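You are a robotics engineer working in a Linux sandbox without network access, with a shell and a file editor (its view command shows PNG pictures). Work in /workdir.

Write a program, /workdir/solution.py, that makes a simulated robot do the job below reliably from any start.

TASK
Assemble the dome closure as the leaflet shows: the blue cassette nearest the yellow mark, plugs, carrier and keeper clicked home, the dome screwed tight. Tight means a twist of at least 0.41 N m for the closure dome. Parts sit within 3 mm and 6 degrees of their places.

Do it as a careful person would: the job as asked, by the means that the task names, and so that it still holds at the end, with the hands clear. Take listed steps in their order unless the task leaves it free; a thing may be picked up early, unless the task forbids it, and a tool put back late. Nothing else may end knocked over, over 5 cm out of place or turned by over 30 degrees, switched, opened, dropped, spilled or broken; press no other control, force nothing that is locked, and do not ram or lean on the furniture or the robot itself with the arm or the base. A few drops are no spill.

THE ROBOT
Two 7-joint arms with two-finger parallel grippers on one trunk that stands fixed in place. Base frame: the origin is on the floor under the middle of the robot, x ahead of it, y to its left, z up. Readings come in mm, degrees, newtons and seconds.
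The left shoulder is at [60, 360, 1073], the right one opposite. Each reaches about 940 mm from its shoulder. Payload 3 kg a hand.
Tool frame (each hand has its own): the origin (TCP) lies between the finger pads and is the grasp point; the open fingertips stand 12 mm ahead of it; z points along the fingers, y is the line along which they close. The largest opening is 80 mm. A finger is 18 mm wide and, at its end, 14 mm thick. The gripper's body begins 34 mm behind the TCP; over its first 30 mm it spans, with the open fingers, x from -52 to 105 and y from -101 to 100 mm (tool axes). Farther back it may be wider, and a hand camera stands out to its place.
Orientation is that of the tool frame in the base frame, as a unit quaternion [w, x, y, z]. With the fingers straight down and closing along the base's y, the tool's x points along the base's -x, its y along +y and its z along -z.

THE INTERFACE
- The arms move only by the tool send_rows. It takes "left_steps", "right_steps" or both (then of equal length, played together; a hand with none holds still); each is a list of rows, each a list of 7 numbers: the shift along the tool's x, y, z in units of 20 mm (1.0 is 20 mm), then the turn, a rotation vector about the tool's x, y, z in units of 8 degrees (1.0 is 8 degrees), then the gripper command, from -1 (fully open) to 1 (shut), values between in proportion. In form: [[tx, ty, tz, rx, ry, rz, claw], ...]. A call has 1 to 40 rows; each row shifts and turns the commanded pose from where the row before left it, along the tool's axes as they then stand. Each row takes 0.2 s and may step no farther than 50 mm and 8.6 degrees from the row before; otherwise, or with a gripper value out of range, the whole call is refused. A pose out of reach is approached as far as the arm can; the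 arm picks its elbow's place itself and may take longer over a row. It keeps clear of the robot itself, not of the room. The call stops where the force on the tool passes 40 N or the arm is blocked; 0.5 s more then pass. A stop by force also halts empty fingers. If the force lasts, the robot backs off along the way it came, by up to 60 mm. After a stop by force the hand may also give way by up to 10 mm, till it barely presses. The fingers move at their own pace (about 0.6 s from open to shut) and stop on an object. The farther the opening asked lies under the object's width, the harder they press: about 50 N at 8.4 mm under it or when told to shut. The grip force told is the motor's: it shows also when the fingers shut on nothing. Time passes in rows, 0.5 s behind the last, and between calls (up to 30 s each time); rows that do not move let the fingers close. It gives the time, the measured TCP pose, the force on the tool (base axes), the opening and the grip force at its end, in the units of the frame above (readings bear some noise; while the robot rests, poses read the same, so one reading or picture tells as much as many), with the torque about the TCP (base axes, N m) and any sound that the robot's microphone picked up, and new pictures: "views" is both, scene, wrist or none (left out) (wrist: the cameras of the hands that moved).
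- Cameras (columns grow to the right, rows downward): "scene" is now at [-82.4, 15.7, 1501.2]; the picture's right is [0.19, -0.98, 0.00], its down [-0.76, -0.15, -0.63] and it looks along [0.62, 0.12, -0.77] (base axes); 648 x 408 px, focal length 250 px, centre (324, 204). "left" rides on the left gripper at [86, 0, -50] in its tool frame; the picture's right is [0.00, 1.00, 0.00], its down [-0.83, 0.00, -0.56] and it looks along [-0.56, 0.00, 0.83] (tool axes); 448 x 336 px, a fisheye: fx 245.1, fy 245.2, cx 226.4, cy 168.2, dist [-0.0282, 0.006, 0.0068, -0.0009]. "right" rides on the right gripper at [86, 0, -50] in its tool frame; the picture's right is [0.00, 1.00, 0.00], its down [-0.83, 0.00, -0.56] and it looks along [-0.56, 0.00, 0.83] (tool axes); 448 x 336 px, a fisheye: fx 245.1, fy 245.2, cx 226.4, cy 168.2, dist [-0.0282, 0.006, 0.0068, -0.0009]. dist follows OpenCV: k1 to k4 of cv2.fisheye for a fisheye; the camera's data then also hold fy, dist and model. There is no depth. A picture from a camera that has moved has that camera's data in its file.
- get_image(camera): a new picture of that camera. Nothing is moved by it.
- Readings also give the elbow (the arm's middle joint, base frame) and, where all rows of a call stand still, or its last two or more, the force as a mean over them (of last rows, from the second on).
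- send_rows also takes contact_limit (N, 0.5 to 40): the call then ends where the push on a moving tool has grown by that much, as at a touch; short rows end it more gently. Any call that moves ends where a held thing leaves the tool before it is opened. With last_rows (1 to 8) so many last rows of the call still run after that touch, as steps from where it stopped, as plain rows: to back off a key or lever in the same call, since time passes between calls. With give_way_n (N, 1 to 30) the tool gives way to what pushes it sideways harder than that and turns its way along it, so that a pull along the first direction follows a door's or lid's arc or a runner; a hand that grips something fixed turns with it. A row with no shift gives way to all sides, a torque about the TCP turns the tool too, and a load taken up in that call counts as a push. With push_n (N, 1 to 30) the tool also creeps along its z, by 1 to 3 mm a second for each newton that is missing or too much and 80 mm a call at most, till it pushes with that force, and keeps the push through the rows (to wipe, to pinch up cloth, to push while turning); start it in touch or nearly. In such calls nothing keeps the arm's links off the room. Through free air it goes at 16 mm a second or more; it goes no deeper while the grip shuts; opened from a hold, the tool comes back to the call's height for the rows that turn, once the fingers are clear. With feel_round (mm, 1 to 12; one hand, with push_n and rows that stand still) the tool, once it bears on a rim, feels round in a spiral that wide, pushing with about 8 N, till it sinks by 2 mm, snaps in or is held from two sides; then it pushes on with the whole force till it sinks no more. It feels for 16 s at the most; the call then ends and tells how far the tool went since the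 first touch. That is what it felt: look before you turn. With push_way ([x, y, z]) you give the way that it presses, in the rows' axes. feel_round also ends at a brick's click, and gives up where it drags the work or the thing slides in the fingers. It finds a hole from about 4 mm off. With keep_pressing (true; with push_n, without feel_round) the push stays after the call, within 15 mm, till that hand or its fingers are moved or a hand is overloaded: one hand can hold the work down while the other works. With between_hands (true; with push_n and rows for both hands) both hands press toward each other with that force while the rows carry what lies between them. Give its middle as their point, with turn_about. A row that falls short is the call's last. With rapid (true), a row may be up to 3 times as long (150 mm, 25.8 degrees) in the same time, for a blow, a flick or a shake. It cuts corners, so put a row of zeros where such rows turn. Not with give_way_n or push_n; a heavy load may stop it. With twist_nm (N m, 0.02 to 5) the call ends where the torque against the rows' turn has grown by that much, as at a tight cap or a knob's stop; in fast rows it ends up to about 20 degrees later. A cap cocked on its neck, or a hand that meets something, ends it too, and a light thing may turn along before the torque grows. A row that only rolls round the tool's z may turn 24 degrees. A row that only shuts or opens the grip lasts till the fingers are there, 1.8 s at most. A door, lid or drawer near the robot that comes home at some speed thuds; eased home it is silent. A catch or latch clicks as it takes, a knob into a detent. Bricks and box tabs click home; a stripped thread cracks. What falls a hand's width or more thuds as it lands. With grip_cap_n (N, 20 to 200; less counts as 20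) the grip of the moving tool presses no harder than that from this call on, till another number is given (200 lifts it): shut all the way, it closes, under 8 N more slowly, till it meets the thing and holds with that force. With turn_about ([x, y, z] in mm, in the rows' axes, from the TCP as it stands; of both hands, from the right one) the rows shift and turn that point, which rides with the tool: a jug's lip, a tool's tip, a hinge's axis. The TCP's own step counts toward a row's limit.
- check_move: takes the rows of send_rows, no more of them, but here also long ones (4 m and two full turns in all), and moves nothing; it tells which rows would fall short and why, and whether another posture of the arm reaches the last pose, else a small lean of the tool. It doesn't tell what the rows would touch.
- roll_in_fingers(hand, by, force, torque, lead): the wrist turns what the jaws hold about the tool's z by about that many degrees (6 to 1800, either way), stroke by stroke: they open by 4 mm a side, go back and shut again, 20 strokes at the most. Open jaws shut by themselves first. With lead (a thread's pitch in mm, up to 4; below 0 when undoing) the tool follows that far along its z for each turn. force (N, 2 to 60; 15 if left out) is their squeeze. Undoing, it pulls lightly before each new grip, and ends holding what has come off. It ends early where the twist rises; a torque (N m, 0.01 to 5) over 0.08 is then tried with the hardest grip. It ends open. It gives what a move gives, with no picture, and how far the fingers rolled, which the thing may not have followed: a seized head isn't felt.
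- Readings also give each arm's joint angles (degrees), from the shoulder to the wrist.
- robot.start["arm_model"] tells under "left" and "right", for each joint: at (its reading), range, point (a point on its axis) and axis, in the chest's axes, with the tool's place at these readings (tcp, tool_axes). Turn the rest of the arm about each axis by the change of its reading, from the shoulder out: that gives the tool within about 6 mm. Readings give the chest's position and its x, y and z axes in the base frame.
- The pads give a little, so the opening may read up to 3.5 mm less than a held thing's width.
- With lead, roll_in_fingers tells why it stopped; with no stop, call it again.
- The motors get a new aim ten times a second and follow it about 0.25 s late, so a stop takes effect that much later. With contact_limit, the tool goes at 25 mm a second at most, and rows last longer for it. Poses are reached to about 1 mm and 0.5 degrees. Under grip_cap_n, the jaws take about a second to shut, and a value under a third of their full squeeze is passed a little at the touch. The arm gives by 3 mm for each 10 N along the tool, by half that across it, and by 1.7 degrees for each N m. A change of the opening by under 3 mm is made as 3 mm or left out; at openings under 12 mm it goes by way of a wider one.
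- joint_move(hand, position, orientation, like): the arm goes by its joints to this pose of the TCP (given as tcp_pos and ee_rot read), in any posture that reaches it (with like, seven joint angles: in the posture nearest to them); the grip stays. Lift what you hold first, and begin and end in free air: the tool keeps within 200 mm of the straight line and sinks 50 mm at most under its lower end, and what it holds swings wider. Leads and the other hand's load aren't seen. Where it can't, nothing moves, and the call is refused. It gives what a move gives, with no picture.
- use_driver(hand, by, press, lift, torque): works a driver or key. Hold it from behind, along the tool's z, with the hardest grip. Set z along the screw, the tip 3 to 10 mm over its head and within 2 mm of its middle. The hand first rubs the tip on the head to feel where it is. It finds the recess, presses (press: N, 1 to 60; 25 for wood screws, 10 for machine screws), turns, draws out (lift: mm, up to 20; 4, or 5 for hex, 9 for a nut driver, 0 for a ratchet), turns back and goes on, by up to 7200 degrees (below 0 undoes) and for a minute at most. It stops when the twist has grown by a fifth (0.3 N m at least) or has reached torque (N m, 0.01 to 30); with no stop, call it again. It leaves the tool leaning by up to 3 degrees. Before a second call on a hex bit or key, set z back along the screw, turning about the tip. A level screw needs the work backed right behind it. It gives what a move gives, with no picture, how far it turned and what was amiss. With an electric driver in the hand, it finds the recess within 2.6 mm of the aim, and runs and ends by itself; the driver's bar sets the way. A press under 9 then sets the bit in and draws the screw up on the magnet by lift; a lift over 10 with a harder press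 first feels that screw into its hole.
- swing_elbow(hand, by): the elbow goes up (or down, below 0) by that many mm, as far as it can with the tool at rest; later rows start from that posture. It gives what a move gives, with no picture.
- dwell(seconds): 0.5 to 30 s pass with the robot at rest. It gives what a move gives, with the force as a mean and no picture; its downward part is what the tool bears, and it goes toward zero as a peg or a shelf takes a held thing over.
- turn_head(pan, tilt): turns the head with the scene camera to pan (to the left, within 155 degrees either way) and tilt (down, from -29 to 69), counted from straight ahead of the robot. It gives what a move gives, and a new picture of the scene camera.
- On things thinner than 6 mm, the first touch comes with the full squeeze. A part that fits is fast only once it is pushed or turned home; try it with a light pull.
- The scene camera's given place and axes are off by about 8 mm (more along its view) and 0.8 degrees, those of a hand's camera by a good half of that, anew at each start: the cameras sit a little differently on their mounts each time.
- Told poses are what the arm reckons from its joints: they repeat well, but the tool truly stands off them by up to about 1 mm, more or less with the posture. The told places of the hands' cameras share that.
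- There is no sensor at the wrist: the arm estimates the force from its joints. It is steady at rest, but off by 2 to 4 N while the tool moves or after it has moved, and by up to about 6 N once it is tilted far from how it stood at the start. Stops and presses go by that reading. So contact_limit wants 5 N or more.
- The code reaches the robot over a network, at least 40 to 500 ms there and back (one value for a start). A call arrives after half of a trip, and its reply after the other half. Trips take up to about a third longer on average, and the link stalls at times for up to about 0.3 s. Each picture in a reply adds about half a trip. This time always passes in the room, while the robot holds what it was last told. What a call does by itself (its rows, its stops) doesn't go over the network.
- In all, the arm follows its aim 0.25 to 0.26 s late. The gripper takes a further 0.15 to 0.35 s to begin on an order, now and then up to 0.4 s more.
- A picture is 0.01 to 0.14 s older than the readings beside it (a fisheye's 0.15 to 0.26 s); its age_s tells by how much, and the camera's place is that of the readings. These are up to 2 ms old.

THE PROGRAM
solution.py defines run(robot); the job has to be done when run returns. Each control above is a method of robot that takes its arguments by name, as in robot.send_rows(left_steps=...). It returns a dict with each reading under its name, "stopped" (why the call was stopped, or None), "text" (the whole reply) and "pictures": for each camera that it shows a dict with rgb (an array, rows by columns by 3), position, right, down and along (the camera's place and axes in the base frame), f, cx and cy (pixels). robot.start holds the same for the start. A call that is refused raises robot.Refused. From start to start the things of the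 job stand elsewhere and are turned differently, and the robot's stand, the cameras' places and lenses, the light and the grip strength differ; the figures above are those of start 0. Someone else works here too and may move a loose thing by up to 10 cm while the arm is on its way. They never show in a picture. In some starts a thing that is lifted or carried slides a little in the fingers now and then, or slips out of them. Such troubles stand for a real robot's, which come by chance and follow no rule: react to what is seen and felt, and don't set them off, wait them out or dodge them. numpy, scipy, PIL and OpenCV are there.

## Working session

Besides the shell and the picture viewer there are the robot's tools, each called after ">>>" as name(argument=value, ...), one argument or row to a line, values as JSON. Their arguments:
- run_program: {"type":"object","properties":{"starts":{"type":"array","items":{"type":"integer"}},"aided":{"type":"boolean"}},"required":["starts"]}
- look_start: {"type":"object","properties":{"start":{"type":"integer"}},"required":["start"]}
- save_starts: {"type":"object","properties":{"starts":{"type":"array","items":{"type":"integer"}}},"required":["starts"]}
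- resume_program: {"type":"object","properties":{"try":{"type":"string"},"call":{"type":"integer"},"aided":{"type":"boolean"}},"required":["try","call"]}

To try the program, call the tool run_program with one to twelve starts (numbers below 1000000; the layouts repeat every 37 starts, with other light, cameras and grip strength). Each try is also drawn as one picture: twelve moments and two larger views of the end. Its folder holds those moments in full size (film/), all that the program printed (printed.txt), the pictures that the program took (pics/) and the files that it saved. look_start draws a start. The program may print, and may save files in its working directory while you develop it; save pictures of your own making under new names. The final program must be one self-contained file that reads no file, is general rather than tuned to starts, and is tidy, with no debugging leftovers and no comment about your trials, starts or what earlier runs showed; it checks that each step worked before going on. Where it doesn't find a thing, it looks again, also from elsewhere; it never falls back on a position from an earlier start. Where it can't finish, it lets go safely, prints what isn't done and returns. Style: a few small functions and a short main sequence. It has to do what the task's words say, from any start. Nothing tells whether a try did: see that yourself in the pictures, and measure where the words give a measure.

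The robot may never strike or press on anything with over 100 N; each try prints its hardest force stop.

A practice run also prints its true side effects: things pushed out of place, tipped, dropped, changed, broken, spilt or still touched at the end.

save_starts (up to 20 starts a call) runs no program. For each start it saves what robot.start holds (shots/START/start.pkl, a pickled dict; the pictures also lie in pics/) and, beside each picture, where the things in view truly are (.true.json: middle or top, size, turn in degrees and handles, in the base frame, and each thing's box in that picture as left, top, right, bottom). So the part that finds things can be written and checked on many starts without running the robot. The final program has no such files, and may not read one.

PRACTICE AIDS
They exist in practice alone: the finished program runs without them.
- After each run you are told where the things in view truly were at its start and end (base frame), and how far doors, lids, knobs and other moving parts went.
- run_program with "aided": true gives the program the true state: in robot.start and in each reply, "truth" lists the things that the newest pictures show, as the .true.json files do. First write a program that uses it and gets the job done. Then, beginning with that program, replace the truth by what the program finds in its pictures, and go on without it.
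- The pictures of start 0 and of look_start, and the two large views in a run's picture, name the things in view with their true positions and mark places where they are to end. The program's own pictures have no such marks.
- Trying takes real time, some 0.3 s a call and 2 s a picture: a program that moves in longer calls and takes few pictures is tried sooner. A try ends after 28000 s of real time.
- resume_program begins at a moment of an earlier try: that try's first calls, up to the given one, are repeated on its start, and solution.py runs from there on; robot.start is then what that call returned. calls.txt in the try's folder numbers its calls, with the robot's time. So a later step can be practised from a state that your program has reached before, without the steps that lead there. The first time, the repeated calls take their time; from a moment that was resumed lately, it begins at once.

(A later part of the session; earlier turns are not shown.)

```bash
cd /workdir/dev; ls -la; wc -l p*.py; cat p00_head.py p10_geom.py p20_parts.py
```

```text
total 292
drwxr-xr-x 2 agent agent  4096 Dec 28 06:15 .
drwxr-xr-x 8 agent agent  4096 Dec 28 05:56 ..
-rwxr-xr-x 1 agent agent   169 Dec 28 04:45 build.sh
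-rw-r--r-- 1 agent agent  1634 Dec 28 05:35 c1.py
-rw-r--r-- 1 agent agent   381 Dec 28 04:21 e1.py
-rw-r--r-- 1 agent agent  1758 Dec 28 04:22 e2.py
-rw-r--r-- 1 agent agent  1280 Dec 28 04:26 e3.py
-rw-r--r-- 1 agent agent  2006 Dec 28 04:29 e4.py
-rw-r--r-- 1 agent agent  1477 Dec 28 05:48 f1.py
-rw-r--r-- 1 agent agent  1366 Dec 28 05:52 f2.py
-rw-r--r-- 1 agent agent  1330 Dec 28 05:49 f3.py
-rw-r--r-- 1 agent agent   706 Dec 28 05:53 f4.py
-rw-r--r-- 1 agent agent  1298 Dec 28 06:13 f5.py
-rw-r--r-- 1 agent agent   761 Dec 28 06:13 f6.py
-rw-r--r-- 1 agent agent  1110 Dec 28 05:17 fake.py
-rw-r--r-- 1 agent agent  2212 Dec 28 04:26 kin0.py
-rw-r--r-- 1 agent agent  2758 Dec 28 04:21 lib0.py
-rw-r--r-- 1 agent agent   953 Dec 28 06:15 load.py
-rw-r--r-- 1 agent agent  3815 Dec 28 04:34 m1.pkl
-rw-r--r-- 1 agent agent  1573 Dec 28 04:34 m1.py
-rw-r--r-- 1 agent agent  1660 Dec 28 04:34 m2.py
-rw-r--r-- 1 agent agent 12227 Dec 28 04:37 m3.pkl
-rw-r--r-- 1 agent agent  4746 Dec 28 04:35 m3.py
-rw-r--r-- 1 agent agent   285 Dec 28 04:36 m4.py
-rw-r--r-- 1 agent agent  5482 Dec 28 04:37 m5.py
-rw-r--r-- 1 agent agent  6735 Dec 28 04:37 meas.py
-rw-r--r-- 1 agent agent   285 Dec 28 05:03 mkres.py
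-rw-r--r-- 1 agent agent   347 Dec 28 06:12 p00_head.py
-rw-r--r-- 1 agent agent  6611 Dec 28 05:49 p10_geom.py
-rw-r--r-- 1 agent agent  2678 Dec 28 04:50 p20_parts.py
-rw-r--r-- 1 agent agent  8073 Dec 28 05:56 p30_vision.py
-rw-r--r-- 1 agent agent 10187 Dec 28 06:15 p40_arm.py
-rw-r--r-- 1 agent agent  8601 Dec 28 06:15 p50_plan.py
-rw-r--r-- 1 agent agent  4935 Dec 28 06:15 p55_find.py
-rw-r--r-- 1 agent agent  5693 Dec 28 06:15 p60_bench.py
-rw-r--r-- 1 agent agent  6715 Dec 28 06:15 p70_steps.py
-rw-r--r-- 1 agent agent   894 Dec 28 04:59 sh2.py
-rw-r--r-- 1 agent agent   634 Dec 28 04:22 sheet.py
-rw-r--r-- 1 agent agent   548 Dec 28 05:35 sv.py
-rw-r--r-- 1 agent agent   255 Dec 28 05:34 sv2.py
-rw-r--r-- 1 agent agent   848 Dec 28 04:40 t1.py
-rw-r--r-- 1 agent agent   508 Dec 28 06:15 t10.py
-rw-r--r-- 1 agent agent   334 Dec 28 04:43 t2.py
-rw-r--r-- 1 agent agent  1441 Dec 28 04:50 t3.py
-rw-r--r-- 1 agent agent  1030 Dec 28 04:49 t4.py
-rw-r--r-- 1 agent agent  1168 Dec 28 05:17 t5.py
-rw-r--r-- 1 agent agent   747 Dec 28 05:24 t6.py
-rw-r--r-- 1 agent agent   881 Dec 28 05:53 t7.py
-rw-r--r-- 1 agent agent  1513 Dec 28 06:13 t8.py
-rw-r--r-- 1 agent agent   522 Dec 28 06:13 t9.py
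-rw-r--r-- 1 agent agent  1492 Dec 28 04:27 vis0.py
-rw-r--r-- 1 agent agent   353 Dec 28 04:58 x1.py
-rw-r--r-- 1 agent agent   848 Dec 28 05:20 x2.py
-rw-r--r-- 1 agent agent   583 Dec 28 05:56 x3.py
-rw-r--r-- 1 agent agent  4998 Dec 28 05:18 x_lib.py
-rw-r--r-- 1 agent agent  1393 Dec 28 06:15 x_log.py
-rw-r--r-- 1 agent agent  3552 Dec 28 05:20 x_res.py
-rw-r--r-- 1 agent agent  1456 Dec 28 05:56 x_truth.py
   12 p00_head.py
  156 p10_geom.py
   46 p20_parts.py
  157 p30_vision.py
  201 p40_arm.py
  164 p50_plan.py
   84 p55_find.py
  101 p60_bench.py
  157 p70_steps.py
 1078 total
"""Assembles the dome closure: ring, plugs, carrier, cassettes, keeper, dome."""
from collections import namedtuple
from copy import copy
from functools import cached_property, lru_cache, reduce
from itertools import islice, product

import cv2
import numpy as np
from scipy.fft import irfft2, rfft2
from scipy.spatial.transform import Rotation


# ---------------------------------------------------------------- geometry
# Lengths are in mm, angles in degrees; a pose is a 4 x 4 matrix.

TABLE = 740.0
UP = np.array([0.0, 0.0, 1.0])
inv = np.linalg.inv


def unit(v):
    v = np.asarray(v, float)
    return v / np.maximum(np.linalg.norm(v, axis=-1, keepdims=True), 1e-9)


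def shift(x=0.0, y=0.0, z=0.0):
    pose = np.eye(4)
    pose[:3, 3] = x, y, z
    return pose


def turn(x=0.0, y=0.0, z=0.0):
    pose = np.eye(4)
    pose[:3, :3] = cv2.Rodrigues(np.radians([float(x), float(y), float(z)]))[0]
    return pose


def nudge(six):
    return shift(*six[:3]) @ turn(*six[3:6])


def turn_between(a, b):
    """Rotation vector that takes pose a to pose b, in a's axes."""
    return Rotation.from_matrix(a[:3, :3].T @ b[:3, :3]).as_rotvec(degrees=True)


def apply(pose, points):
    return np.asarray(points, float) @ pose[:3, :3].T + pose[:3, 3]


def lifted(pose, height):
    return shift(z=height) @ pose


def lean(pose):
    """How far a tool's fingers are from pointing straight down."""
    return np.degrees(np.arccos(np.clip(-pose[..., 2, 2], -1, 1)))


def box(x0, x1, y0, y1, z0, z1, solid=True, seen=True):
    low, high = np.array([x0, y0, z0], float), np.array([x1, y1, z1], float)
    return Block(False, (low + high) / 2, np.abs(high - low) / 2, solid, seen)


def cyl(r, z0, z1, x=0.0, y=0.0, solid=True, seen=True):
    return Block(True, np.array([x, y, (z0 + z1) / 2]), np.array([r, r, (z1 - z0) / 2]), solid, seen)


Block = namedtuple("Block", "round mid half solid seen")


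class Shape:
    """Boxes and upright cylinders, added or cut away in turn; 'seen' ones give edges to match."""

    def __init__(self, *blocks):
        self.blocks = blocks
        low = np.min([b.mid - b.half for b in blocks], axis=0)
        high = np.max([b.mid + b.half for b in blocks], axis=0)
        self.mid, self.half = (low + high) / 2, (high - low) / 2
        self.cell = max(self.half.max() / 14, 1.2)

    def distance(self, points):
        result = np.full(points.shape[:-1], 1e6)
        for b in self.blocks:
            d = np.abs(points - b.mid)
            if b.round:
                parts = [np.hypot(d[..., 0], d[..., 1]) - b.half[0], d[..., 2] - b.half[2]]
            else:
                parts = [d[..., i] - b.half[i] for i in range(3)]
            d = np.sqrt(sum(np.maximum(p, 0) ** 2 for p in parts)) + np.minimum(reduce(np.maximum, parts), 0)
            result = np.minimum(result, d) if b.solid else np.maximum(result, -d)
        return result

    def _spread(self, length):
        n = max(int(length / min(0.8 * self.cell, 2.5)), 1)
        return (np.arange(n) + 0.5) / n * 2 - 1

    @cached_property
    def creases(self):
        """Points on the sharp outer edges, and the edges' directions there."""
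        points, ways = [], []
        for b in (b for b in self.blocks if b.seen):
            if b.round:
                for end, a in product((-1, 1), np.pi * self._spread(2 * np.pi * b.half[0])):
                    points.append(b.mid + b.half * [np.cos(a), np.sin(a), end])
                    ways.append([-np.sin(a), np.cos(a), 0])
                continue
            for axis, s, t in product(range(3), (-1, 1), (-1, 1)):
                for u in self._spread(2 * b.half[axis]):
                    points.append(b.mid + b.half * np.roll([u, s, t], axis))
                    ways.append(np.eye(3)[axis])
        points, ways = np.array(points), np.array(ways)
        a = unit(np.cross(ways, UP) + np.abs(ways[:, 2:]) * [1, 0, 0])
        b = np.cross(ways, a)
        filled = sum(self.distance(points + 0.2 * (s * a + t * b)) < 0 for s, t in product((-1, 1), repeat=2))
        return points[filled == 1], ways[filled == 1]

    @cached_property
    def skin(self):
        """Points on the solid blocks' edges and flanks, for finding collisions."""
        points = []
        for b in (b for b in self.blocks if b.solid):
            if b.round:
                angles, heights = np.arange(24) * np.pi / 12, np.linspace(-1, 1, 2 + int(b.half[2] / 10))
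                points += [b.mid + b.half * [np.cos(a), np.sin(a), h] for a, h in product(angles, heights)]
            else:
                points += [b.mid + b.half * np.roll([u, s, t], axis) for axis, s, t in product(range(3), (-1, 1), (-1, 1))
                           for u in np.linspace(-1, 1, 3 + int(b.half[axis] / 5))]
        return np.array(points)

    @cached_property
    def cloud(self):
        """Points that lie densely over the whole surface, for drawing silhouettes."""
        grid = np.stack(np.meshgrid(*(np.linspace(m - h, m + h, 2 + int(3 * h / self.cell))
                                      for m, h in zip(self.mid, self.half - 0.2))), -1).reshape(-1, 3)
        return grid[np.abs(self.distance(grid) / self.cell + 0.4) < 0.4]

    def gap(self, pose, other, other_pose, enough=40.0):
        """The distance to another shape (below 0 where they overlap), counted up to 'enough'."""
        result, relative = enough, inv(other_pose) @ pose
        for a, b, a_in_b in ((self, other, relative), (other, self, inv(relative))):
            points = apply(a_in_b, a.skin)
            near = (np.abs(points - b.mid) < b.half + result).all(1)
            result = b.distance(points[near]).min(initial=result)
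        return result

    def outline(self, eye):
        """The creases, and the cylinders' flanks as seen from the eye."""
        points, ways = map(list, self.creases)
        for b in (b for b in self.blocks if b.round and b.solid and b.seen):
            d = eye[:2] - b.mid[:2]
            if np.hypot(*d) > 1.05 * b.half[0]:
                for side, u in product((-1, 1), self._spread(2 * b.half[2])):
                    a = np.arctan2(d[1], d[0]) + side * np.arccos(b.half[0] / np.hypot(*d))
                    points.append(b.mid + b.half * [np.cos(a), np.sin(a), u])
                    ways.append(UP)
        return np.array(points), np.array(ways)

    def crossed(self, starts, ways, reach):
        """Whether each ray passes through the shape within its reach."""
        ways = np.where(np.abs(ways) < 1e-9, 1e-9, ways)
        a, b = (self.mid - self.half - starts) / ways, (self.mid + self.half - starts) / ways
        enter = np.maximum(np.minimum(a, b).max(1), 0)
        leave = np.minimum(np.maximum(a, b).min(1), reach)
        hit = enter < leave
        depth = enter[hit, None] + (leave - enter)[hit, None] * np.linspace(0.02, 1, 40) ** 1.6
        hit[hit] = (self.distance(starts[hit, None] + depth[..., None] * ways[hit, None]) < -0.12).any(1)
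        return hit


# ---------------------------------------------------------------- the parts
# Each part's frame has its origin under its middle and stands as the part is assembled.
# The base's lugs lie along its x; its yellow mark is on the -y side.

BASE = Shape(
    cyl(45, 0, 16, seen=False), cyl(53, 16, 23.6, seen=False), cyl(42, 23.6, 42, seen=False),
    box(-57, 57, -11, 11, 4, 23.6, seen=False), box(-93, 93, -11, 11, 4, 23.6),
    cyl(3.9, 4, 23.6, x=82.1, solid=False), cyl(3.9, 4, 23.6, x=-82.1, solid=False),
    cyl(40, 42, 44.3), box(-32.2, 32.2, -18.2, 18.2, 44.3, 52), box(-30.5, 30.5, -16.5, 16.5, 44.3, 52, solid=False),
    *(cyl(r, 44.3, 51.2, y=y, solid=r > 8) for y in (-29, 29) for r in (9.2, 7.2)))
RING = Shape(cyl(49, 0, 8), cyl(42.9, 0, 8, solid=False))
PLUG = Shape(cyl(5.9, 0, 7.8), cyl(7.9, 7.8, 21.1))
CARRIER = Shape(box(-29, 29, -15, 15, 0, 67.6), box(-21.1, 21.1, -15, 15, 9.5, 67.6, solid=False))
CASSETTE = Shape(box(-24.4, 24.4, -3, 3, 0, 79.5))
KEEPER = Shape(box(-27.9, 27.9, -15.4, 15.4, 0, 13.4))
DOME = Shape(cyl(47, 0, 116), cyl(43.7, 0, 112, solid=False), cyl(47, 116, 118, seen=False),
             cyl(41, 118, 125, seen=False), cyl(31, 125, 130, seen=False), cyl(21.9, 130, 144))
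STAND = Shape(box(-36, 36, -64, 64, 0, 8), *(box(-28.2, 28.2, y - 6.5, y + 6.5, 8, 26) for y in (-42, 0, 42)))
LEAFLET = Shape(box(-210, 210, 0, 2, 0, 303), box(-210, 210, 2, 80, 40, 290, seen=False))

# The edges of one finger that its hand's camera sees, from the face of its pad.
FINGER_EDGES = np.array([
    [8.59, 1.01, 9.23, 8.69, 8.01, 9.28], [8.79, 9.48, -4.5, 8.55, 9.47, 8.49],
    [-8.93, 1.0, -5.83, -9.05, 6.99, -5.91], [7.0, 8.13, -6.32, -7.0, 8.12, -6.31],
    [8.84, 9.2, -8.18, 9.8, 15.78, -19.65], [8.74, 14.31, 8.0, 8.73, 14.47, -3.99],
    [9.22, 16.03, -7.35, 9.74, 24.23, -20.49], [-9.46, 9.18, -8.14, -10.39, 14.56, -17.22]]).reshape(-1, 2, 3)
CAMERA_MOUNT = shift(86, 0, -50.6) @ turn(y=-34.2) @ turn(z=90)


class Fingers(Shape):
    """A hand's fingers and body, in its tool frame."""

    def __init__(self, opening):
        self.pad = opening / 2
        steps = ((0, 15.5, -7, 12.2), (7, 22, -16, -7), (11, 27, -36, -16))
        super().__init__(box(-22, 22, -103, 103, -110, -33),
                         *(box(-10, 10, s * (self.pad + a - 0.5), s * (self.pad + b), z0, z1)
                           for s in (-1, 1) for a, b, z0, z1 in steps))

    def outline(self, eye):
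        ends = FINGER_EDGES + [0, self.pad, 0]
        a, b = np.concatenate([ends, ends * [1, -1, 1]]).transpose(1, 0, 2)
        t = np.linspace(0, 1, 10)[:, None, None]
        return (a + t * (b - a)).reshape(-1, 3), np.tile(unit(b - a), (10, 1))
```

```bash
cd /workdir/dev; cat p30_vision.py p40_arm.py
```

```text
# ---------------------------------------------------------------- measuring poses in pictures

Fit = namedtuple("Fit", "pose quality count")


def sample(image, pixels, how=cv2.INTER_CUBIC):
    p = np.atleast_2d(*np.clip(np.moveaxis(pixels, -1, 0), -1e4, 1e4).astype(np.float32))
    return cv2.remap(image, *p, how, borderMode=cv2.BORDER_REPLICATE)


def tints(rgb):
    """Each pixel's lightness, redness and blueness against the table's, which is warmer than the hand's grey."""
    values = np.log(rgb + 4) @ np.float32([[1 / 12, 1, 0], [1 / 12, -1, -1], [1 / 12, 0, 1]])
    tan = np.median(values[-8:-2, 150:300], (0, 1)) + np.float32([0, 0.11, -0.17])
    for reach in (0.12, 0.06):
        near = (np.linalg.norm((values - tan)[..., 1:], axis=2) < reach) & (values[..., 0] > tan[0] - 0.2)
        tan = np.median(values[near], 0) if near.sum() > 1000 else tan
    return np.maximum(values - tan, np.float32([-0.3, -9, -9]))


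class View:
    """A hand camera's picture with its pose, and the shapes (with their poses) that may hide things in it."""

    def __init__(self, picture, pose, blockers=()):
        self.lens, self.pose, self.eye, self.blockers = picture, pose, pose[:3, 3], list(blockers)
        self.rgb = cv2.GaussianBlur(picture["rgb"].astype(np.float32), (0, 0), 0.7)
        self.tints = tints(self.rgb)

    def toward(self, thing):
        """This view, with all the other things as blockers."""
        view = copy(self)
        view.blockers = self.blockers + [(t.shape, t.pose) for t in thing.others]
        return view

    def project(self, points):
        lens, c = self.lens, (points - self.eye) @ self.pose[:3, :3]
        r = np.hypot(c[..., 0], c[..., 1])
        angle = np.arctan2(r, c[..., 2])
        scale = angle * np.polyval([*lens["dist"][::-1], 1], np.minimum(angle, 1.5) ** 2) / np.maximum(r, 1e-9)
        return c[..., :2] * scale[..., None] * [lens["f"], lens["fy"]] + [lens["cx"], lens["cy"]]

    def shows(self, pixels):
        middle = np.array(self.rgb.shape[1::-1]) / 2
        return (np.abs(pixels - middle) < middle - 4).all(-1) & (np.linalg.norm(pixels - middle, axis=-1) < 240)

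    def likeness(self, points, colour):
        """How much the picture has this colour where the points lie, from 0 to 1."""
        seen = sample(self.tints, self.project(points))
        scale = np.minimum(np.linalg.norm(seen, axis=-1), 0.6 * np.linalg.norm(colour)) if any(colour) else 0.15
        return 1 / (1 + (np.linalg.norm(seen - colour, axis=-1) / (scale + 1e-6)) ** 4)

    def hidden(self, points, blockers):
        ways, reach = unit(self.eye - points), np.linalg.norm(self.eye - points, axis=1)
        result = np.zeros(len(points), bool)
        for shape, pose in blockers:
            result |= shape.crossed(apply(inv(pose), points), ways @ pose[:3, :3], reach)
        return result

    @cached_property
    def depths(self):
        """Roughly how far each pixel sees before one of the known things is in the way."""
        result = np.full(self.rgb.shape[:2], 1e4, np.float32)
        for shape, pose in self.blockers:
            points = apply(pose, shape.cloud)
            pixels, far = self.project(points), np.linalg.norm(points - self.eye, axis=1)
            keep = self.shows(pixels)
            if keep.any():
                own = np.full_like(result, 1e4)
                np.minimum.at(own, tuple(pixels[keep].astype(int).T[::-1]), np.float32(far[keep]))
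                dot = int(shape.cell * self.lens["f"] / np.median(far[keep]) * 0.45) * 2 + 3
                result = np.minimum(result, cv2.erode(own, np.ones((dot, dot))))
        return result

    def sees(self, points):
        pixels = self.project(points)
        return self.shows(pixels) & (sample(self.depths, pixels, cv2.INTER_NEAREST) > np.linalg.norm(points - self.eye, axis=-1))

    def edges(self, shape, pose):
        """The shape's visible edge points (in its frame), their pixels and the edges' normals there."""
        points, ways = shape.outline(apply(inv(pose), self.eye))
        pixels = self.project(apply(pose, points))
        along = self.project(apply(pose, points + 0.1 * ways)) - pixels
        keep = self.shows(pixels)
        if not isinstance(shape, Fingers):
            keep[keep] = ~self.hidden(apply(pose, points[keep]), [(shape, pose), *self.blockers])
        return points[keep], pixels[keep], unit(along[keep])[:, ::-1] * [-1, 1]

    def contrast(self, pixels, normals, span):
        """Colour change per pixel along each normal, at half-pixel offsets within the span."""
        offsets = np.arange(-2 * span - 1, 2 * span + 2) / 2
        line = pixels[:, None] + offsets[:, None] * normals[:, None]
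        side = normals[:, None, ::-1] * [1, -1]
        profile = sum(sample(self.rgb, line + k * side) for k in (-1, 0, 1)) / 3
        return offsets[1:-1], np.linalg.norm(profile[:, 2:] - profile[:, :-2], axis=2)


def nearest_edges(offsets, contrast, reach):
    """For each profile, the offset of the likeliest edge and a weight for its strength."""
    before, at, after = contrast[:, :-2], contrast[:, 1:-1], contrast[:, 2:]
    score = at / (at + 15) * ((at > before) & (at >= after)) * np.exp(-0.5 * (offsets[1:-1] / reach) ** 2)
    pick = np.arange(len(score)), score.argmax(1)
    a, b, c = before[pick], at[pick], after[pick]
    fine = np.clip(0.25 * (a - c) / np.minimum(a - 2 * b + c, -1e-6), -0.25, 0.25)
    return offsets[1:-1][pick[1]] + fine, b ** 2 / (b ** 2 + 10 ** 2) * (score[pick] > 0)


def linearise(sights, place, x, span):
    """Contrast profiles across the model's edges, and how each edge moves with the six freedoms."""
    profiles, slopes = [], []
    for view, shape, offset in sights:
        points, pixels, normals = view.edges(shape, place(x) @ offset)
        if len(points):
            offsets, contrast = view.contrast(pixels, normals, span)
            moved = [view.project(apply(place(x + 0.01 * d) @ offset, points)) for d in np.eye(6)]
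            profiles.append(contrast)
            slopes.append(((np.array(moved) - pixels) * normals).sum(-1).T / 0.01)
    return (offsets, np.vstack(profiles), np.vstack(slopes)) if profiles else None


def best_guess(offsets, contrast, slopes, slack):
    """Of many random displacements, the one that lays the most model edges on picture edges."""
    peaks = cv2.dilate(contrast, np.ones((1, 5))) <= contrast
    score = cv2.GaussianBlur((peaks * contrast / (contrast + 15)).astype(np.float32), (11, 1), 2.2) * 5.5
    rng, best = np.random.default_rng(0), np.zeros(6)
    for spread in (1.0, 0.25):
        tries = best + rng.normal(size=(2500, 6)) * slack * spread * np.linspace(0, 1.3, 2500)[:, None] ** 0.5
        column = np.clip(np.rint((tries @ slopes.T - offsets[0]) * 2).astype(int), 0, len(offsets) - 1)
        total = score[np.arange(len(score)), column].mean(1) - 0.004 * ((tries / slack) ** 2).sum(1)
        best = tries[total.argmax()]
    return best


def refine(sights, pose, frame, slack, search=16):
    """Fits a pose to the edges in the sights (view, shape, offset); slack is its doubt along and about frame's axes."""
    slack, rest, x = np.array(slack, float), inv(frame) @ pose, np.zeros(6)

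    def place(x):
        return frame @ nudge(x) @ rest

    model = linearise(sights, place, x, search) if search else None
    if model:
        x = best_guess(*model, slack)
    for reach in (2.0, 1.3, 0.9, 0.9):
        model = linearise(sights, place, x, 5)
        if not model:
            return Fit(pose, 0.0, 0)
        found, strength = nearest_edges(*model[:2], reach)
        slopes, step = model[2], np.zeros(6)
        for _ in range(5):
            weight = strength / (1 + ((slopes @ step - found) / (0.6 * reach)) ** 2) ** 2 / reach ** 2
            normal = slopes.T @ (slopes * weight[:, None]) + np.diag(slack ** -2)
            step = np.linalg.solve(normal, slopes.T @ (weight * found) - x / slack ** 2)
        x = x + step
    agree = np.abs(slopes @ step - found) < 0.8
    return Fit(place(x), float(np.mean(strength * agree)), len(found))


# ---------------------------------------------------------------- the arms

DOWN = turn(y=180)
HAND = Shape(box(-21, 21, -103, 103, -112, -34), box(-52, -21, -18, 18, -86, -46), cyl(48, -290, -112),
             box(21, 106, -22, 22, -90, -47), box(106, 119, -22, 22, -90, -62))


class Trouble(Exception):
    """A step did not go as it should."""


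class Chain:
    """An arm's kinematics, for many postures at once."""

    def __init__(self, model, chest):
        self.rest = np.radians(model["at"])
        self.low, self.high = np.radians(model["range"]).T
        self.points, self.axes = np.add(model["point"], chest), unit(model["axis"])
        self.tool = shift(*np.add(model["tcp"], chest))
        self.tool[:3, :3] = Rotation.from_matrix(np.transpose(model["tool_axes"])).as_matrix()

    def forward(self, angles):
        """Tool poses, and a point on and the direction of each joint's axis."""
        pose, points, axes = np.tile(np.eye(4), (len(angles), 1, 1)), [], []
        for point, axis, angle in zip(self.points, self.axes, (angles - self.rest).T[..., None, None]):
            points.append(pose[:, :3, :3] @ point + pose[:, :3, 3])
            axes.append(pose[:, :3, :3] @ axis)
            k = np.cross(np.eye(3), axis)
            pose[:, :3, :3] = pose[:, :3, :3] @ (np.eye(3) + np.sin(angle) * k + (1 - np.cos(angle)) * k @ k)
            pose[:, :3, 3] = points[-1] - pose[:, :3, :3] @ point
        return pose @ self.tool, np.stack(points, 1), np.stack(axes, 1)

    def strain(self, angles):
        """A cost that grows near the joints' limits and as the elbow swings out, and its slope."""
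        half = (self.high - self.low) / 2
        u, swing = (angles - self.low) / half - 1, angles * [0, 0, 1, 0, 0, 0, 0]
        return (2 * u ** 8 + 0.1 * u ** 2 + 0.3 * swing ** 2).sum(1), (16 * u ** 7 + 0.2 * u) / half + 0.6 * swing

    def solve(self, goals, angles):
        """Joint angles for the goals, found from the given ones, and their strain (inf if out of reach)."""
        for ease in [0.12] * 30 + [0] * 6:
            pose, points, axes = self.forward(angles)
            twist = Rotation.from_matrix(goals[:, :3, :3] @ pose[:, :3, :3].transpose(0, 2, 1)).as_rotvec()
            error = np.hstack([(goals - pose)[:, :3, 3] / 300, twist])
            moves = np.concatenate([np.cross(axes, pose[:, None, :3, 3] - points) / 300, axes], 2)
            step = -ease * self.strain(angles)[1].clip(-1, 1)
            rest = error - (step[:, None] @ moves)[:, 0]
            step += (moves @ np.linalg.solve(moves.transpose(0, 2, 1) @ moves + 0.002 * np.eye(6), rest[..., None]))[..., 0]
            step /= np.maximum(1, np.abs(step).max(1, keepdims=True) / 0.5)
            angles = np.clip(angles + step, self.low + 0.12, self.high - 0.12)
        return angles, np.where(np.linalg.norm(error, axis=1) < 0.003, self.strain(angles)[0], np.inf)

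    def postures(self, goals):
        """The least strained joint angles for each goal, and that strain."""
        seeds = self.rest * [1, 1, 0, 1, 0, 1, 0] + np.radians([[0] * 6 + [roll] for roll in (-150, -45, 60)])
        angles, strain = self.solve(np.repeat(goals, 3, axis=0), np.tile(seeds, (len(goals), 1)))
        best = np.arange(len(goals)) * 3 + strain.reshape(-1, 3).argmin(1)
        return angles[best], strain[best]


@lru_cache(maxsize=None)
def fingers(opening):
    return Fingers(opening)


def clearance(things, tool, opening, joints=None, load=None):
    """The least distance of a hand, its forearm (given the joints' points) and its load from the things."""
    bodies = [(HAND, tool), (fingers(round(opening)), tool)] + ([(load.shape, tool @ load.in_hand)] if load else [])
    least = min(apply(tool, HAND.skin)[:, 2].min() - TABLE, 40)
    for thing in (t for t in things if t.pose is not None and t is not load):
        for shape, pose in bodies:
            least = shape.gap(pose, thing.shape, thing.pose, least) if least > 0 else least
        if joints is not None:
            forearm = np.linspace(joints[3], joints[4], 6)
            least = min(least, thing.shape.distance(apply(inv(thing.pose), forearm)).min() - 95, joints[4, 2] - TABLE - 85)
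    return least


class Arm:
    """One arm: its readings, its camera and its moves among the things."""

    def __init__(self, robot, side, things):
        self.robot, self.side, self.things, self.reply = robot, side, things, robot.start
        self.chain = Chain(robot.start["arm_model"][side], robot.start["chest position"])
        self.mount, self.opening, self.load, self.clicks = CAMERA_MOUNT, 80.0, None, 0
        self.outward = 1 if side == "left" else -1

    def read(self, name):
        return np.array(self.reply[f"{self.side}_{name}"], float)

    @property
    def pose(self):
        pose = shift(*self.read("tcp_pos"))
        pose[:3, :3] = Rotation.from_quat(np.roll(self.read("ee_rot"), -1)).as_matrix()
        return pose

    @property
    def width(self):
        return float(self.read("width"))

    @property
    def angles(self):
        return np.radians(self.read("joint angles"))

    def order(self, control, **arguments):
        """Calls one of the robot's controls; returns why it was stopped, if so."""
        try:
            self.reply = control(**arguments)
        except self.robot.Refused as refusal:
            raise Trouble(str(refusal))
        self.clicks += any(word in str(self.reply.get("heard")) for word in ("snap", "click"))
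        if self.load:
            self.load.pose = self.pose @ self.load.in_hand
        return self.reply["stopped"]

    def send(self, steps, **options):
        """Plays steps (mm and degrees, in the tool's axes); returns why they were stopped, if so."""
        claw = float(np.clip(1 - self.opening / 40, -1, 1))
        rows = [[*map(float, np.divide(step, [20, 20, 20, 8, 8, 8])), claw] for step in steps]
        return self.order(self.robot.send_rows, **{f"{self.side}_steps": rows}, **options)

    def grip(self, opening, **options):
        self.opening = min(opening, 80.0)
        self.send([np.zeros(6)], **options)
        return self.width

    def glide(self, *goals, pace=25.0, **options):
        """Moves the tool in straight lines through the goals, by 'pace' mm a row; returns why it stopped, if so."""
        steps = []
        for start, goal in zip((self.pose, *goals), goals):
            way, twist = (inv(start) @ goal)[:3, 3], turn_between(start, goal)
            n = int(max(np.linalg.norm(way) / pace, np.linalg.norm(twist) / 8.4)) + 1
            steps += [np.r_[apply(turn(*-twist * i / n), way), twist] / n for i in range(n)]
        for first in range(0, len(steps), 40):
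            if self.send(steps[first:first + 40], **options):
                break
        return self.reply["stopped"]

    def move(self, *goals, **options):
        if self.glide(*goals, **options):
            raise Trouble(self.reply["stopped"])

    def look(self):
        self.send([np.zeros(6)], views="wrist")
        return View(self.reply["pictures"][self.side], self.pose @ self.mount, [(fingers(round(self.width)), self.pose)])

    def headroom(self, tool, joints):
        """How far a pose on the way must be raised to pass everything."""
        for rise in range(0, 330, 15):
            pose = lifted(tool, rise)
            lowest = apply(pose @ self.load.in_hand, self.load.shape.skin)[:, 2].min() if self.load else np.inf
            if min(lowest, pose[2, 3] - 25) > TABLE + 12 and \
                    clearance(self.things, pose, self.width, joints + rise * UP, self.load) > 18:
                return rise
        raise Trouble("no free way")

    def travel(self, goal, angles=None):
        """Goes straight over the table to the goal, turning as its joints would, no higher than need be."""
        angles = self.chain.postures(goal[None])[0][0] if angles is None else angles
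        start = self.pose
        n = 2 + int(max(np.linalg.norm((goal - start)[:3, 3]) / 30, np.abs(angles - self.angles).max() / 0.11))
        path, joints, _ = self.chain.forward(np.linspace(self.angles, angles, n))
        straighten = np.linspace(start[:3, 3], goal[:3, 3], n) - path[:, :3, 3]
        path[:, :3, 3] += straighten
        path[0], path[-1] = start, goal
        floor = path[:, 2, 3] + [self.headroom(*at) for at in zip(path, joints + straighten[:, None])]
        floor = np.maximum(floor, np.maximum(np.r_[floor[1:], 0], np.r_[0, floor[:-1]]))
        path[:, 2, 3] = np.minimum(np.maximum.accumulate(floor), np.maximum.accumulate(floor[::-1])[::-1])
        self.move(path[0], *path, path[-1], pace=35)
        if np.linalg.norm(self.pose[:3] - path[-1][:3], axis=0).clip(max=9) @ [30, 30, 30, 1] > 5:
            self.swing(path[-1], angles)
        self.move(goal, pace=15)

    def swing(self, goal, angles):
        """Goes by the joints, where the rows have left the arm in a posture that falls short."""
        quaternion = np.roll(Rotation.from_matrix(goal[:3, :3]).as_quat(), 1)
        if self.order(self.robot.joint_move, hand=self.side, position=goal[:3, 3].tolist(),
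                      orientation=quaternion.tolist(), like=np.degrees(angles).tolist()):
            raise Trouble(self.reply["stopped"])

    def park(self):
        home = shift(300, 460 * self.outward, 1130) @ DOWN
        if np.linalg.norm((self.pose - home)[:3, 3]) > 20:
            self.travel(home)

    def calibrate(self):
        """Finds how the camera sits on the hand from the edges of its own fingers, turning from a busy background."""
        for heading in (0, -50, 50, -100, 100):
            if heading:
                self.travel(shift(450, 300 * self.outward, 1080) @ turn(z=heading) @ DOWN)
            sights = []
            for opening in (20, 50, 80):
                self.grip(opening)
                sights.append((View(self.look().lens, CAMERA_MOUNT), Fingers(self.width), np.eye(4)))
            fit = refine(sights, np.eye(4), CAMERA_MOUNT, [4, 4, 4, 0.4, 0.4, 0.4], 30)
            if fit.quality > 0.66:
                self.mount = inv(fit.pose) @ CAMERA_MOUNT
                return
        raise Trouble(f"the {self.side} camera doesn't show its fingers")
```

```bash
cd /workdir/dev; cat p50_plan.py p55_find.py
```

```text
# ---------------------------------------------------------------- ways to hold and move a part

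# A grip's pose is the tool's, in the part's frame. A kind of part may be put down in its 'rests' and may also
# have fallen into its 'falls'; it is alike in all its 'spins', and enters its seat from 'entry' above.
Grip = namedtuple("Grip", "pose width opening cost")
Kind = namedtuple("Kind", "shape rests falls spins grips entry", defaults=([], (0,), [], 0))
Way = namedtuple("Way", "cost arm grip tool angles")
Move = namedtuple("Move", "cost pick goal")


def grips(frame, width, opening, pitches, cost=0.0):
    """Grips that close along the frame's y, pitched about it; below 0 the camera is on the lower side."""
    return [Grip(frame @ turn(y=pitch) @ DOWN, width, opening, cost + abs(pitch) / 500) for pitch in pitches]


UPRIGHT, ACROSS, ENDWISE, HALF_TURN = np.eye(4), turn(z=90), turn(x=-90), turn(z=180)
ROUND, TWO_WAY = range(0, 360, 15), (0, 180)
KINDS = {
    "leaflet": Kind(LEAFLET, [turn(x=-29.5)]),
    "sweep": Kind(Shape(cyl(125, 208, 300), cyl(75, 300, 480)), []),
    "stand": Kind(STAND, [UPRIGHT]),
    "base": Kind(BASE, [UPRIGHT], [], TWO_WAY,
                 grips(shift(83, 0, 19), 22, 42, [52, 62]) + grips(shift(-83, 0, 19), 22, 42, [-24, -30])),
    "ring": Kind(RING, [UPRIGHT], [], ROUND,
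                 grips(shift(0, 46, 13.7), 6, 26, [0]) + grips(shift(0, 46, 16), 6, 26, [25], 0.5)),
    "plug": Kind(PLUG, [shift(z=7.9) @ turn(y=90)], [UPRIGHT, shift(z=21.1) @ turn(y=180)], ROUND,
                 grips(shift(z=19.5), 15.8, 32, [-45, 0]) +
                 grips(shift(z=14.5), 15.8, 32, [-65, -90, 90, 115, 135], 0.2) +
                 grips(shift(z=10.5) @ ENDWISE, 21.3, 38, [0], 0.3) +
                 grips(shift(z=10.5) @ ENDWISE @ HALF_TURN, 21.3, 38, [0], 0.3), 8),
    "carrier": Kind(CARRIER, [shift(z=15) @ turn(x=90), UPRIGHT], [shift(z=29) @ turn(y=90)], TWO_WAY,
                    grips(shift(z=57) @ ACROSS, 58, 76, [-45, 0]) +
                    grips(shift(z=30) @ ACROSS, 58, 76, [-65, -90, 90, 115, 135]) +
                    grips(shift(0, 6, 4.8) @ ENDWISE, 9.5, 26, [0, 30], 0.3) +
                    grips(shift(0, 6, 4.8) @ ENDWISE @ HALF_TURN, 9.5, 26, [0, 30], 0.3), 8),
    "cassette": Kind(CASSETTE, [shift(z=3) @ turn(x=90)], [shift(z=8)], TWO_WAY,
                     grips(shift(0, -6, 76) @ ACROSS, 49, 64, [0]) + grips(shift(0, 6, 76) @ ACROSS, 49, 64, [0]), 58),
    "keeper": Kind(KEEPER, [UPRIGHT], [], TWO_WAY,
                   grips(shift(z=13.7), 31, 48, [0, 20, 40]) + grips(shift(z=13.7) @ ACROSS, 56, 74, [0, 20, 40], 0.1), 12),
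    "dome": Kind(DOME, [UPRIGHT, shift(z=47) @ turn(y=90)], [], ROUND,
                 grips(shift(z=143.7), 46, 62, [0]) + grips(shift(z=146.5), 46, 62, [-25, -45, -65]) +
                 grips(shift(-8, 0, 141), 46, 62, [-90], 0.3) + grips(shift(0, 45.3, 1), 3.5, 24, [120, 135, 150], 1.5), 100),
}
TAN, BLACK, GREY, WHITE = (0, 0, 0), (-0.27, -0.08, 0.2), (-0.05, -0.09, 0.18), (0.08, -0.07, 0.15)
RED, ORANGE, GREEN, BLUE = (-0.14, 0.7, 0.07), (-0.12, 0.4, -0.18), (-0.16, -0.5, -0.19), (-0.18, -0.4, 0.55)


class Thing:
    """One of the things on the table; its seat is its assembled pose in the base's frame."""

    def __init__(self, things, name, kind, colour, seat=None):
        self.things, self.name, self.kind, self.colour, self.seat = things, name, KINDS[kind], colour, seat
        self.shape, self.pose, self.in_hand, self.mounted = self.kind.shape, None, None, []
        things.append(self)

    @property
    def others(self):
        return [t for t in self.things if t is not self and t.pose is not None]

    @property
    def middle(self):
        return apply(self.pose, self.shape.mid)

    def put(self, pose):
        self.pose = pose
        for part in self.mounted:
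            part.pose = pose @ part.seat


def off_table(tool, opening):
    """The tool pose, raised as far as its fingertips need."""
    corners = list(product((-9, 9), (-opening / 2 - 14, opening / 2 + 14), [12.2]))
    return lifted(tool, max(TABLE + 1.5 - apply(tool, corners)[:, 2].min(), 0))


def workable(tool):
    """Whether the hand's lean, and the slant of the line along which it closes, suit its height."""
    height = tool[2, 3] - TABLE
    return lean(tool) < (92 if height > 120 else 68) and abs(tool[2, 1]) < (0.72 if height > 35 else 0.15)


def best_way(arm, thing, grip, tools, opening, rise):
    """Of these tool poses, the one that the arm can come to and leave most easily; None if none."""
    tools = np.array([off_table(t, opening) for t in tools if workable(t)])
    if not len(tools):
        return None
    angles, strain = arm.chain.postures(tools)
    if np.isfinite(strain).any():
        near = np.concatenate([tools @ shift(z=-50), lifted(tools, rise)])
        strain = np.maximum(strain, arm.chain.solve(near, np.tile(angles, (2, 1)))[1].reshape(2, -1).max(0))
    others, best = [t for t in arm.things if t is not thing], None
    for k in np.argsort(strain)[:np.isfinite(strain).sum()]:
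        if best and best.cost < strain[k] + 0.1:
            break
        tool, joints = tools[k], arm.chain.forward(angles[k:k + 1])[1][0]
        room = min(clearance(others, tool, opening, joints), clearance(others, tool, grip.width - 1) + 0.5)
        for pose in (tool @ shift(z=-25), tool @ shift(z=-50), lifted(tool, 40)):
            room = min(room, clearance(others, pose, opening)) if room > 0 else room
        cost = strain[k] + 2 / (1 + max(room, 0)) + abs(tool[2, 1])
        if room > 0 and (not best or cost < best.cost):
            best = Way(cost, arm, grip, tool, angles[k])
    return best


def pickups(arms, thing, pose):
    """The ways to take hold of the thing where it has this pose."""
    found = (best_way(arm, thing, g, [pose @ turn(z=s) @ g.pose for s in thing.kind.spins], g.opening, 40)
             for arm in arms for g in thing.kind.grips)
    return sorted(filter(None, found), key=lambda way: way.cost + way.grip.cost)


def placing(arm, thing, grip, in_hand, goal):
    """The best way to set the thing at the goal, in any of its like turns."""
    tools = [goal @ turn(z=s) @ inv(in_hand) for s in thing.kind.spins]
    return best_way(arm, thing, grip, tools, grip.width + 10, thing.kind.entry + 20 if goal[2, 3] > TABLE + 35 else 30)


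def cheapest_move(picks, thing, pose, goal):
    best = None
    for pick in picks:
        cost = pick.cost + pick.grip.cost
        if best and best.cost < cost + 0.1:
            break
        place = placing(pick.arm, thing, pick.grip, inv(pick.tool) @ pose, goal)
        if place and (not best or cost + place.cost < best.cost):
            best = Move(cost + place.cost, pick, goal)
    return best


def stages(thing, spots):
    """Poses in which to put the thing down for a new grip: roomy and near ones first."""
    points = np.c_[spots, np.full(len(spots), TABLE + 12)]
    room = np.min([t.shape.distance(apply(inv(t.pose), points)) for t in thing.others], axis=0)
    merit = np.minimum(room - thing.shape.half.max(), 60) - 0.2 * np.linalg.norm(spots - [520, 0], axis=1)
    for _ in range(6):
        x, y = spots[merit.argmax()]
        merit[np.linalg.norm(spots - [x, y], axis=1) < 70] = -np.inf
        for rest, yaw in product(thing.kind.rests, (0, 45, -45, 90, -90, 180)):
            centred = shift(*-apply(rest, thing.shape.mid)[:2]) @ rest
            top = np.degrees(np.arctan2(rest[1, 2], rest[0, 2]))
            pose = shift(x, y, TABLE) @ turn(z=180 - top + yaw) @ centred
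            if all(thing.shape.gap(pose, t.shape, t.pose, 12) >= 12 for t in thing.others):
                yield pose


def plan(arms, thing, seat, stages):
    """The next move for the thing: to its seat, or else to one of the stages, where it can be taken better."""
    picks = pickups(arms, thing, thing.pose)
    best, makeshift = seat is not None and cheapest_move(picks, thing, thing.pose, seat), None
    for tried, stage in enumerate(stages if picks else []):
        if best and best.cost < 3 + tried / 3:
            break
        first = cheapest_move(picks, thing, thing.pose, stage)
        if first and seat is None:
            return first
        second = first and cheapest_move(pickups(arms, thing, stage), thing, stage, seat)
        makeshift = makeshift or first
        if second and (not best or first.cost + second.cost + 0.5 < best.cost):
            best = first._replace(cost=first.cost + second.cost + 0.5)
    if not (best or makeshift):
        raise Trouble(f"no way to move the {thing.name}")
    return best or makeshift


# ---------------------------------------------------------------- finding things by colour and silhouette

def level_grid(centre, cell, n):
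    steps = np.arange(-n, n + 1) * cell
    return centre + np.dstack([*np.meshgrid(steps, steps), np.zeros((2 * n + 1,) * 2)])


def patches(view, thing, most=3):
    """Points low over the table where the view shows a patch of about the thing's colour and size."""
    size = thing.shape.half.max()
    cell = max(size / 4, 5)
    grid = level_grid([*apply(view.pose, 200 * UP)[:2], TABLE + thing.shape.half.min()], cell, int(520 / cell))
    seen = view.sees(grid)
    colour, table = (view.likeness(grid, c) * seen for c in (thing.colour, TAN))
    within, around, on_table = (cv2.GaussianBlur(chart, (0, 0), spread * size / cell)
                                for chart, spread in ((colour, 0.7), (colour, 1.4), (table, 1.4)))
    blob = (within - around) * (0.1 + on_table)
    peaks = (blob >= cv2.dilate(blob, np.ones((7, 7)))) & (blob > 0.003)
    return grid[peaks][np.argsort(-blob[peaks])[:most]]


def silhouette(view, thing, rest, point):
    """The resting pose near the line of sight to the point that fills its colour best, with a score."""
    shape, cell, eye, mid = thing.shape, thing.shape.cell, view.eye, apply(rest, thing.shape.mid)
    centre = eye + (point - eye) * (eye[2] - TABLE - mid[2]) / (eye[2] - point[2])
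    grid = level_grid(centre, cell, 39)
    seen = view.sees(grid)
    colour, table = (view.likeness(grid, c) * seen for c in (thing.colour, TAN))
    charts = np.float32([colour - 0.5 * seen, 0.5 * seen - colour + 0.3 * table])
    poses = [shift(*centre[:2], TABLE) @ turn(z=yaw) @ shift(*-mid[:2]) @ rest for yaw in range(0, 360, 12)]
    stencils = np.zeros((len(poses), 2, 53, 53), np.float32)
    for pose, (inside, around) in zip(poses, stencils):
        rays = apply(pose, shape.cloud) - eye
        x, y = (np.rint((eye[i] - centre[i] + rays[:, i] * (centre[2] - eye[2]) / np.minimum(rays[:, 2], -1)) / cell) for i in (0, 1))
        keep = np.maximum(np.abs(x), np.abs(y)) <= 26
        inside[26 + y[keep].astype(int), 26 + x[keep].astype(int)] = 1
        filled = cv2.dilate(inside, np.ones((3, 3)))
        inside[:], around[:] = cv2.erode(filled, np.ones((3, 3))), cv2.dilate(filled, np.ones((7, 7))) - filled
    stencils /= stencils.sum((2, 3), keepdims=True) + 1
    scores = irfft2((rfft2(charts, (80, 80)) * rfft2(stencils, (80, 80)).conj()).sum(1))[:, :27, :27]
    tops = scores.max((1, 2))
    peaks = [k for k in np.argsort(-tops) if tops[k] >= max(tops[k - 1], tops[(k + 1) % len(tops)], tops.max() - 0.15)]
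    return [(tops[k], shift(*(np.array(cv2.minMaxLoc(scores[k])[3]) - 13) * cell) @ poses[k]) for k in peaks[:3]]


def measure(views, thing, pose, slack, frame=None, search=16):
    """Fits the thing, with all that is mounted on it, to the views; its slack counts along the base's axes or frame's."""
    parts = [(thing, np.eye(4))] + [(part, part.seat) for part in thing.mounted]
    sights = [(view.toward(part), part.shape, offset) for view in views for part, offset in parts]
    return refine(sights, pose, shift(*apply(pose, thing.shape.mid)) if frame is None else frame, slack, search)


def guesses(views, thing):
    """Distinct resting poses whose silhouettes match in one of the views, with their scores; the best first."""
    shape, found, kept = thing.shape, [], []
    for view in (v.toward(thing) for v in views):
        for point, rest in product(patches(view, thing), thing.kind.rests + thing.kind.falls):
            score, pose = silhouette(view, thing, rest, point)[0]
            found += silhouette(view, thing, rest, apply(pose, shape.mid)) if score > 0.3 else []
    for score, pose in sorted(found, key=lambda f: -f[0]):
        middle, corner = apply(pose, [shape.mid, shape.mid + shape.half])
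        free = all(t.shape.distance(apply(inv(t.pose), middle)) > 0.7 * shape.half.min()
                   for t in thing.others if t not in thing.mounted)
        if free and sum(np.abs(corner - k).max() < 3 * shape.cell for k in kept) < 2:
            kept.append(corner)
            yield score, pose


def find(views, thing):
    """Looks for the thing anywhere within reach in these views; returns whether it is found."""
    fits, doubt, poses = [], 1.5 + thing.shape.cell, list(islice(guesses(views, thing), 10))
    for score, pose in poses + ([] if thing.pose is None else [(poses[0][0] if poses else 0, thing.pose)]):
        if fits and score < fits[0][0] - 0.3:
            continue
        fit = measure(views, thing, pose, [doubt, doubt, 0.5, 0.3, 0.3, 5])
        if fit.quality > 0.4 and np.hypot(*fit.pose[:2, 3]) < 1150:
            fits.append((score, fit))
    if fits:
        score, fit = max(fits, key=lambda f: 0.3 * f[0] + f[1].quality + 0.15 * np.log(f[1].count))
        note(thing.name, 'found', fit, thing.pose)
        thing.put(fit.pose)
    return bool(fits)
```

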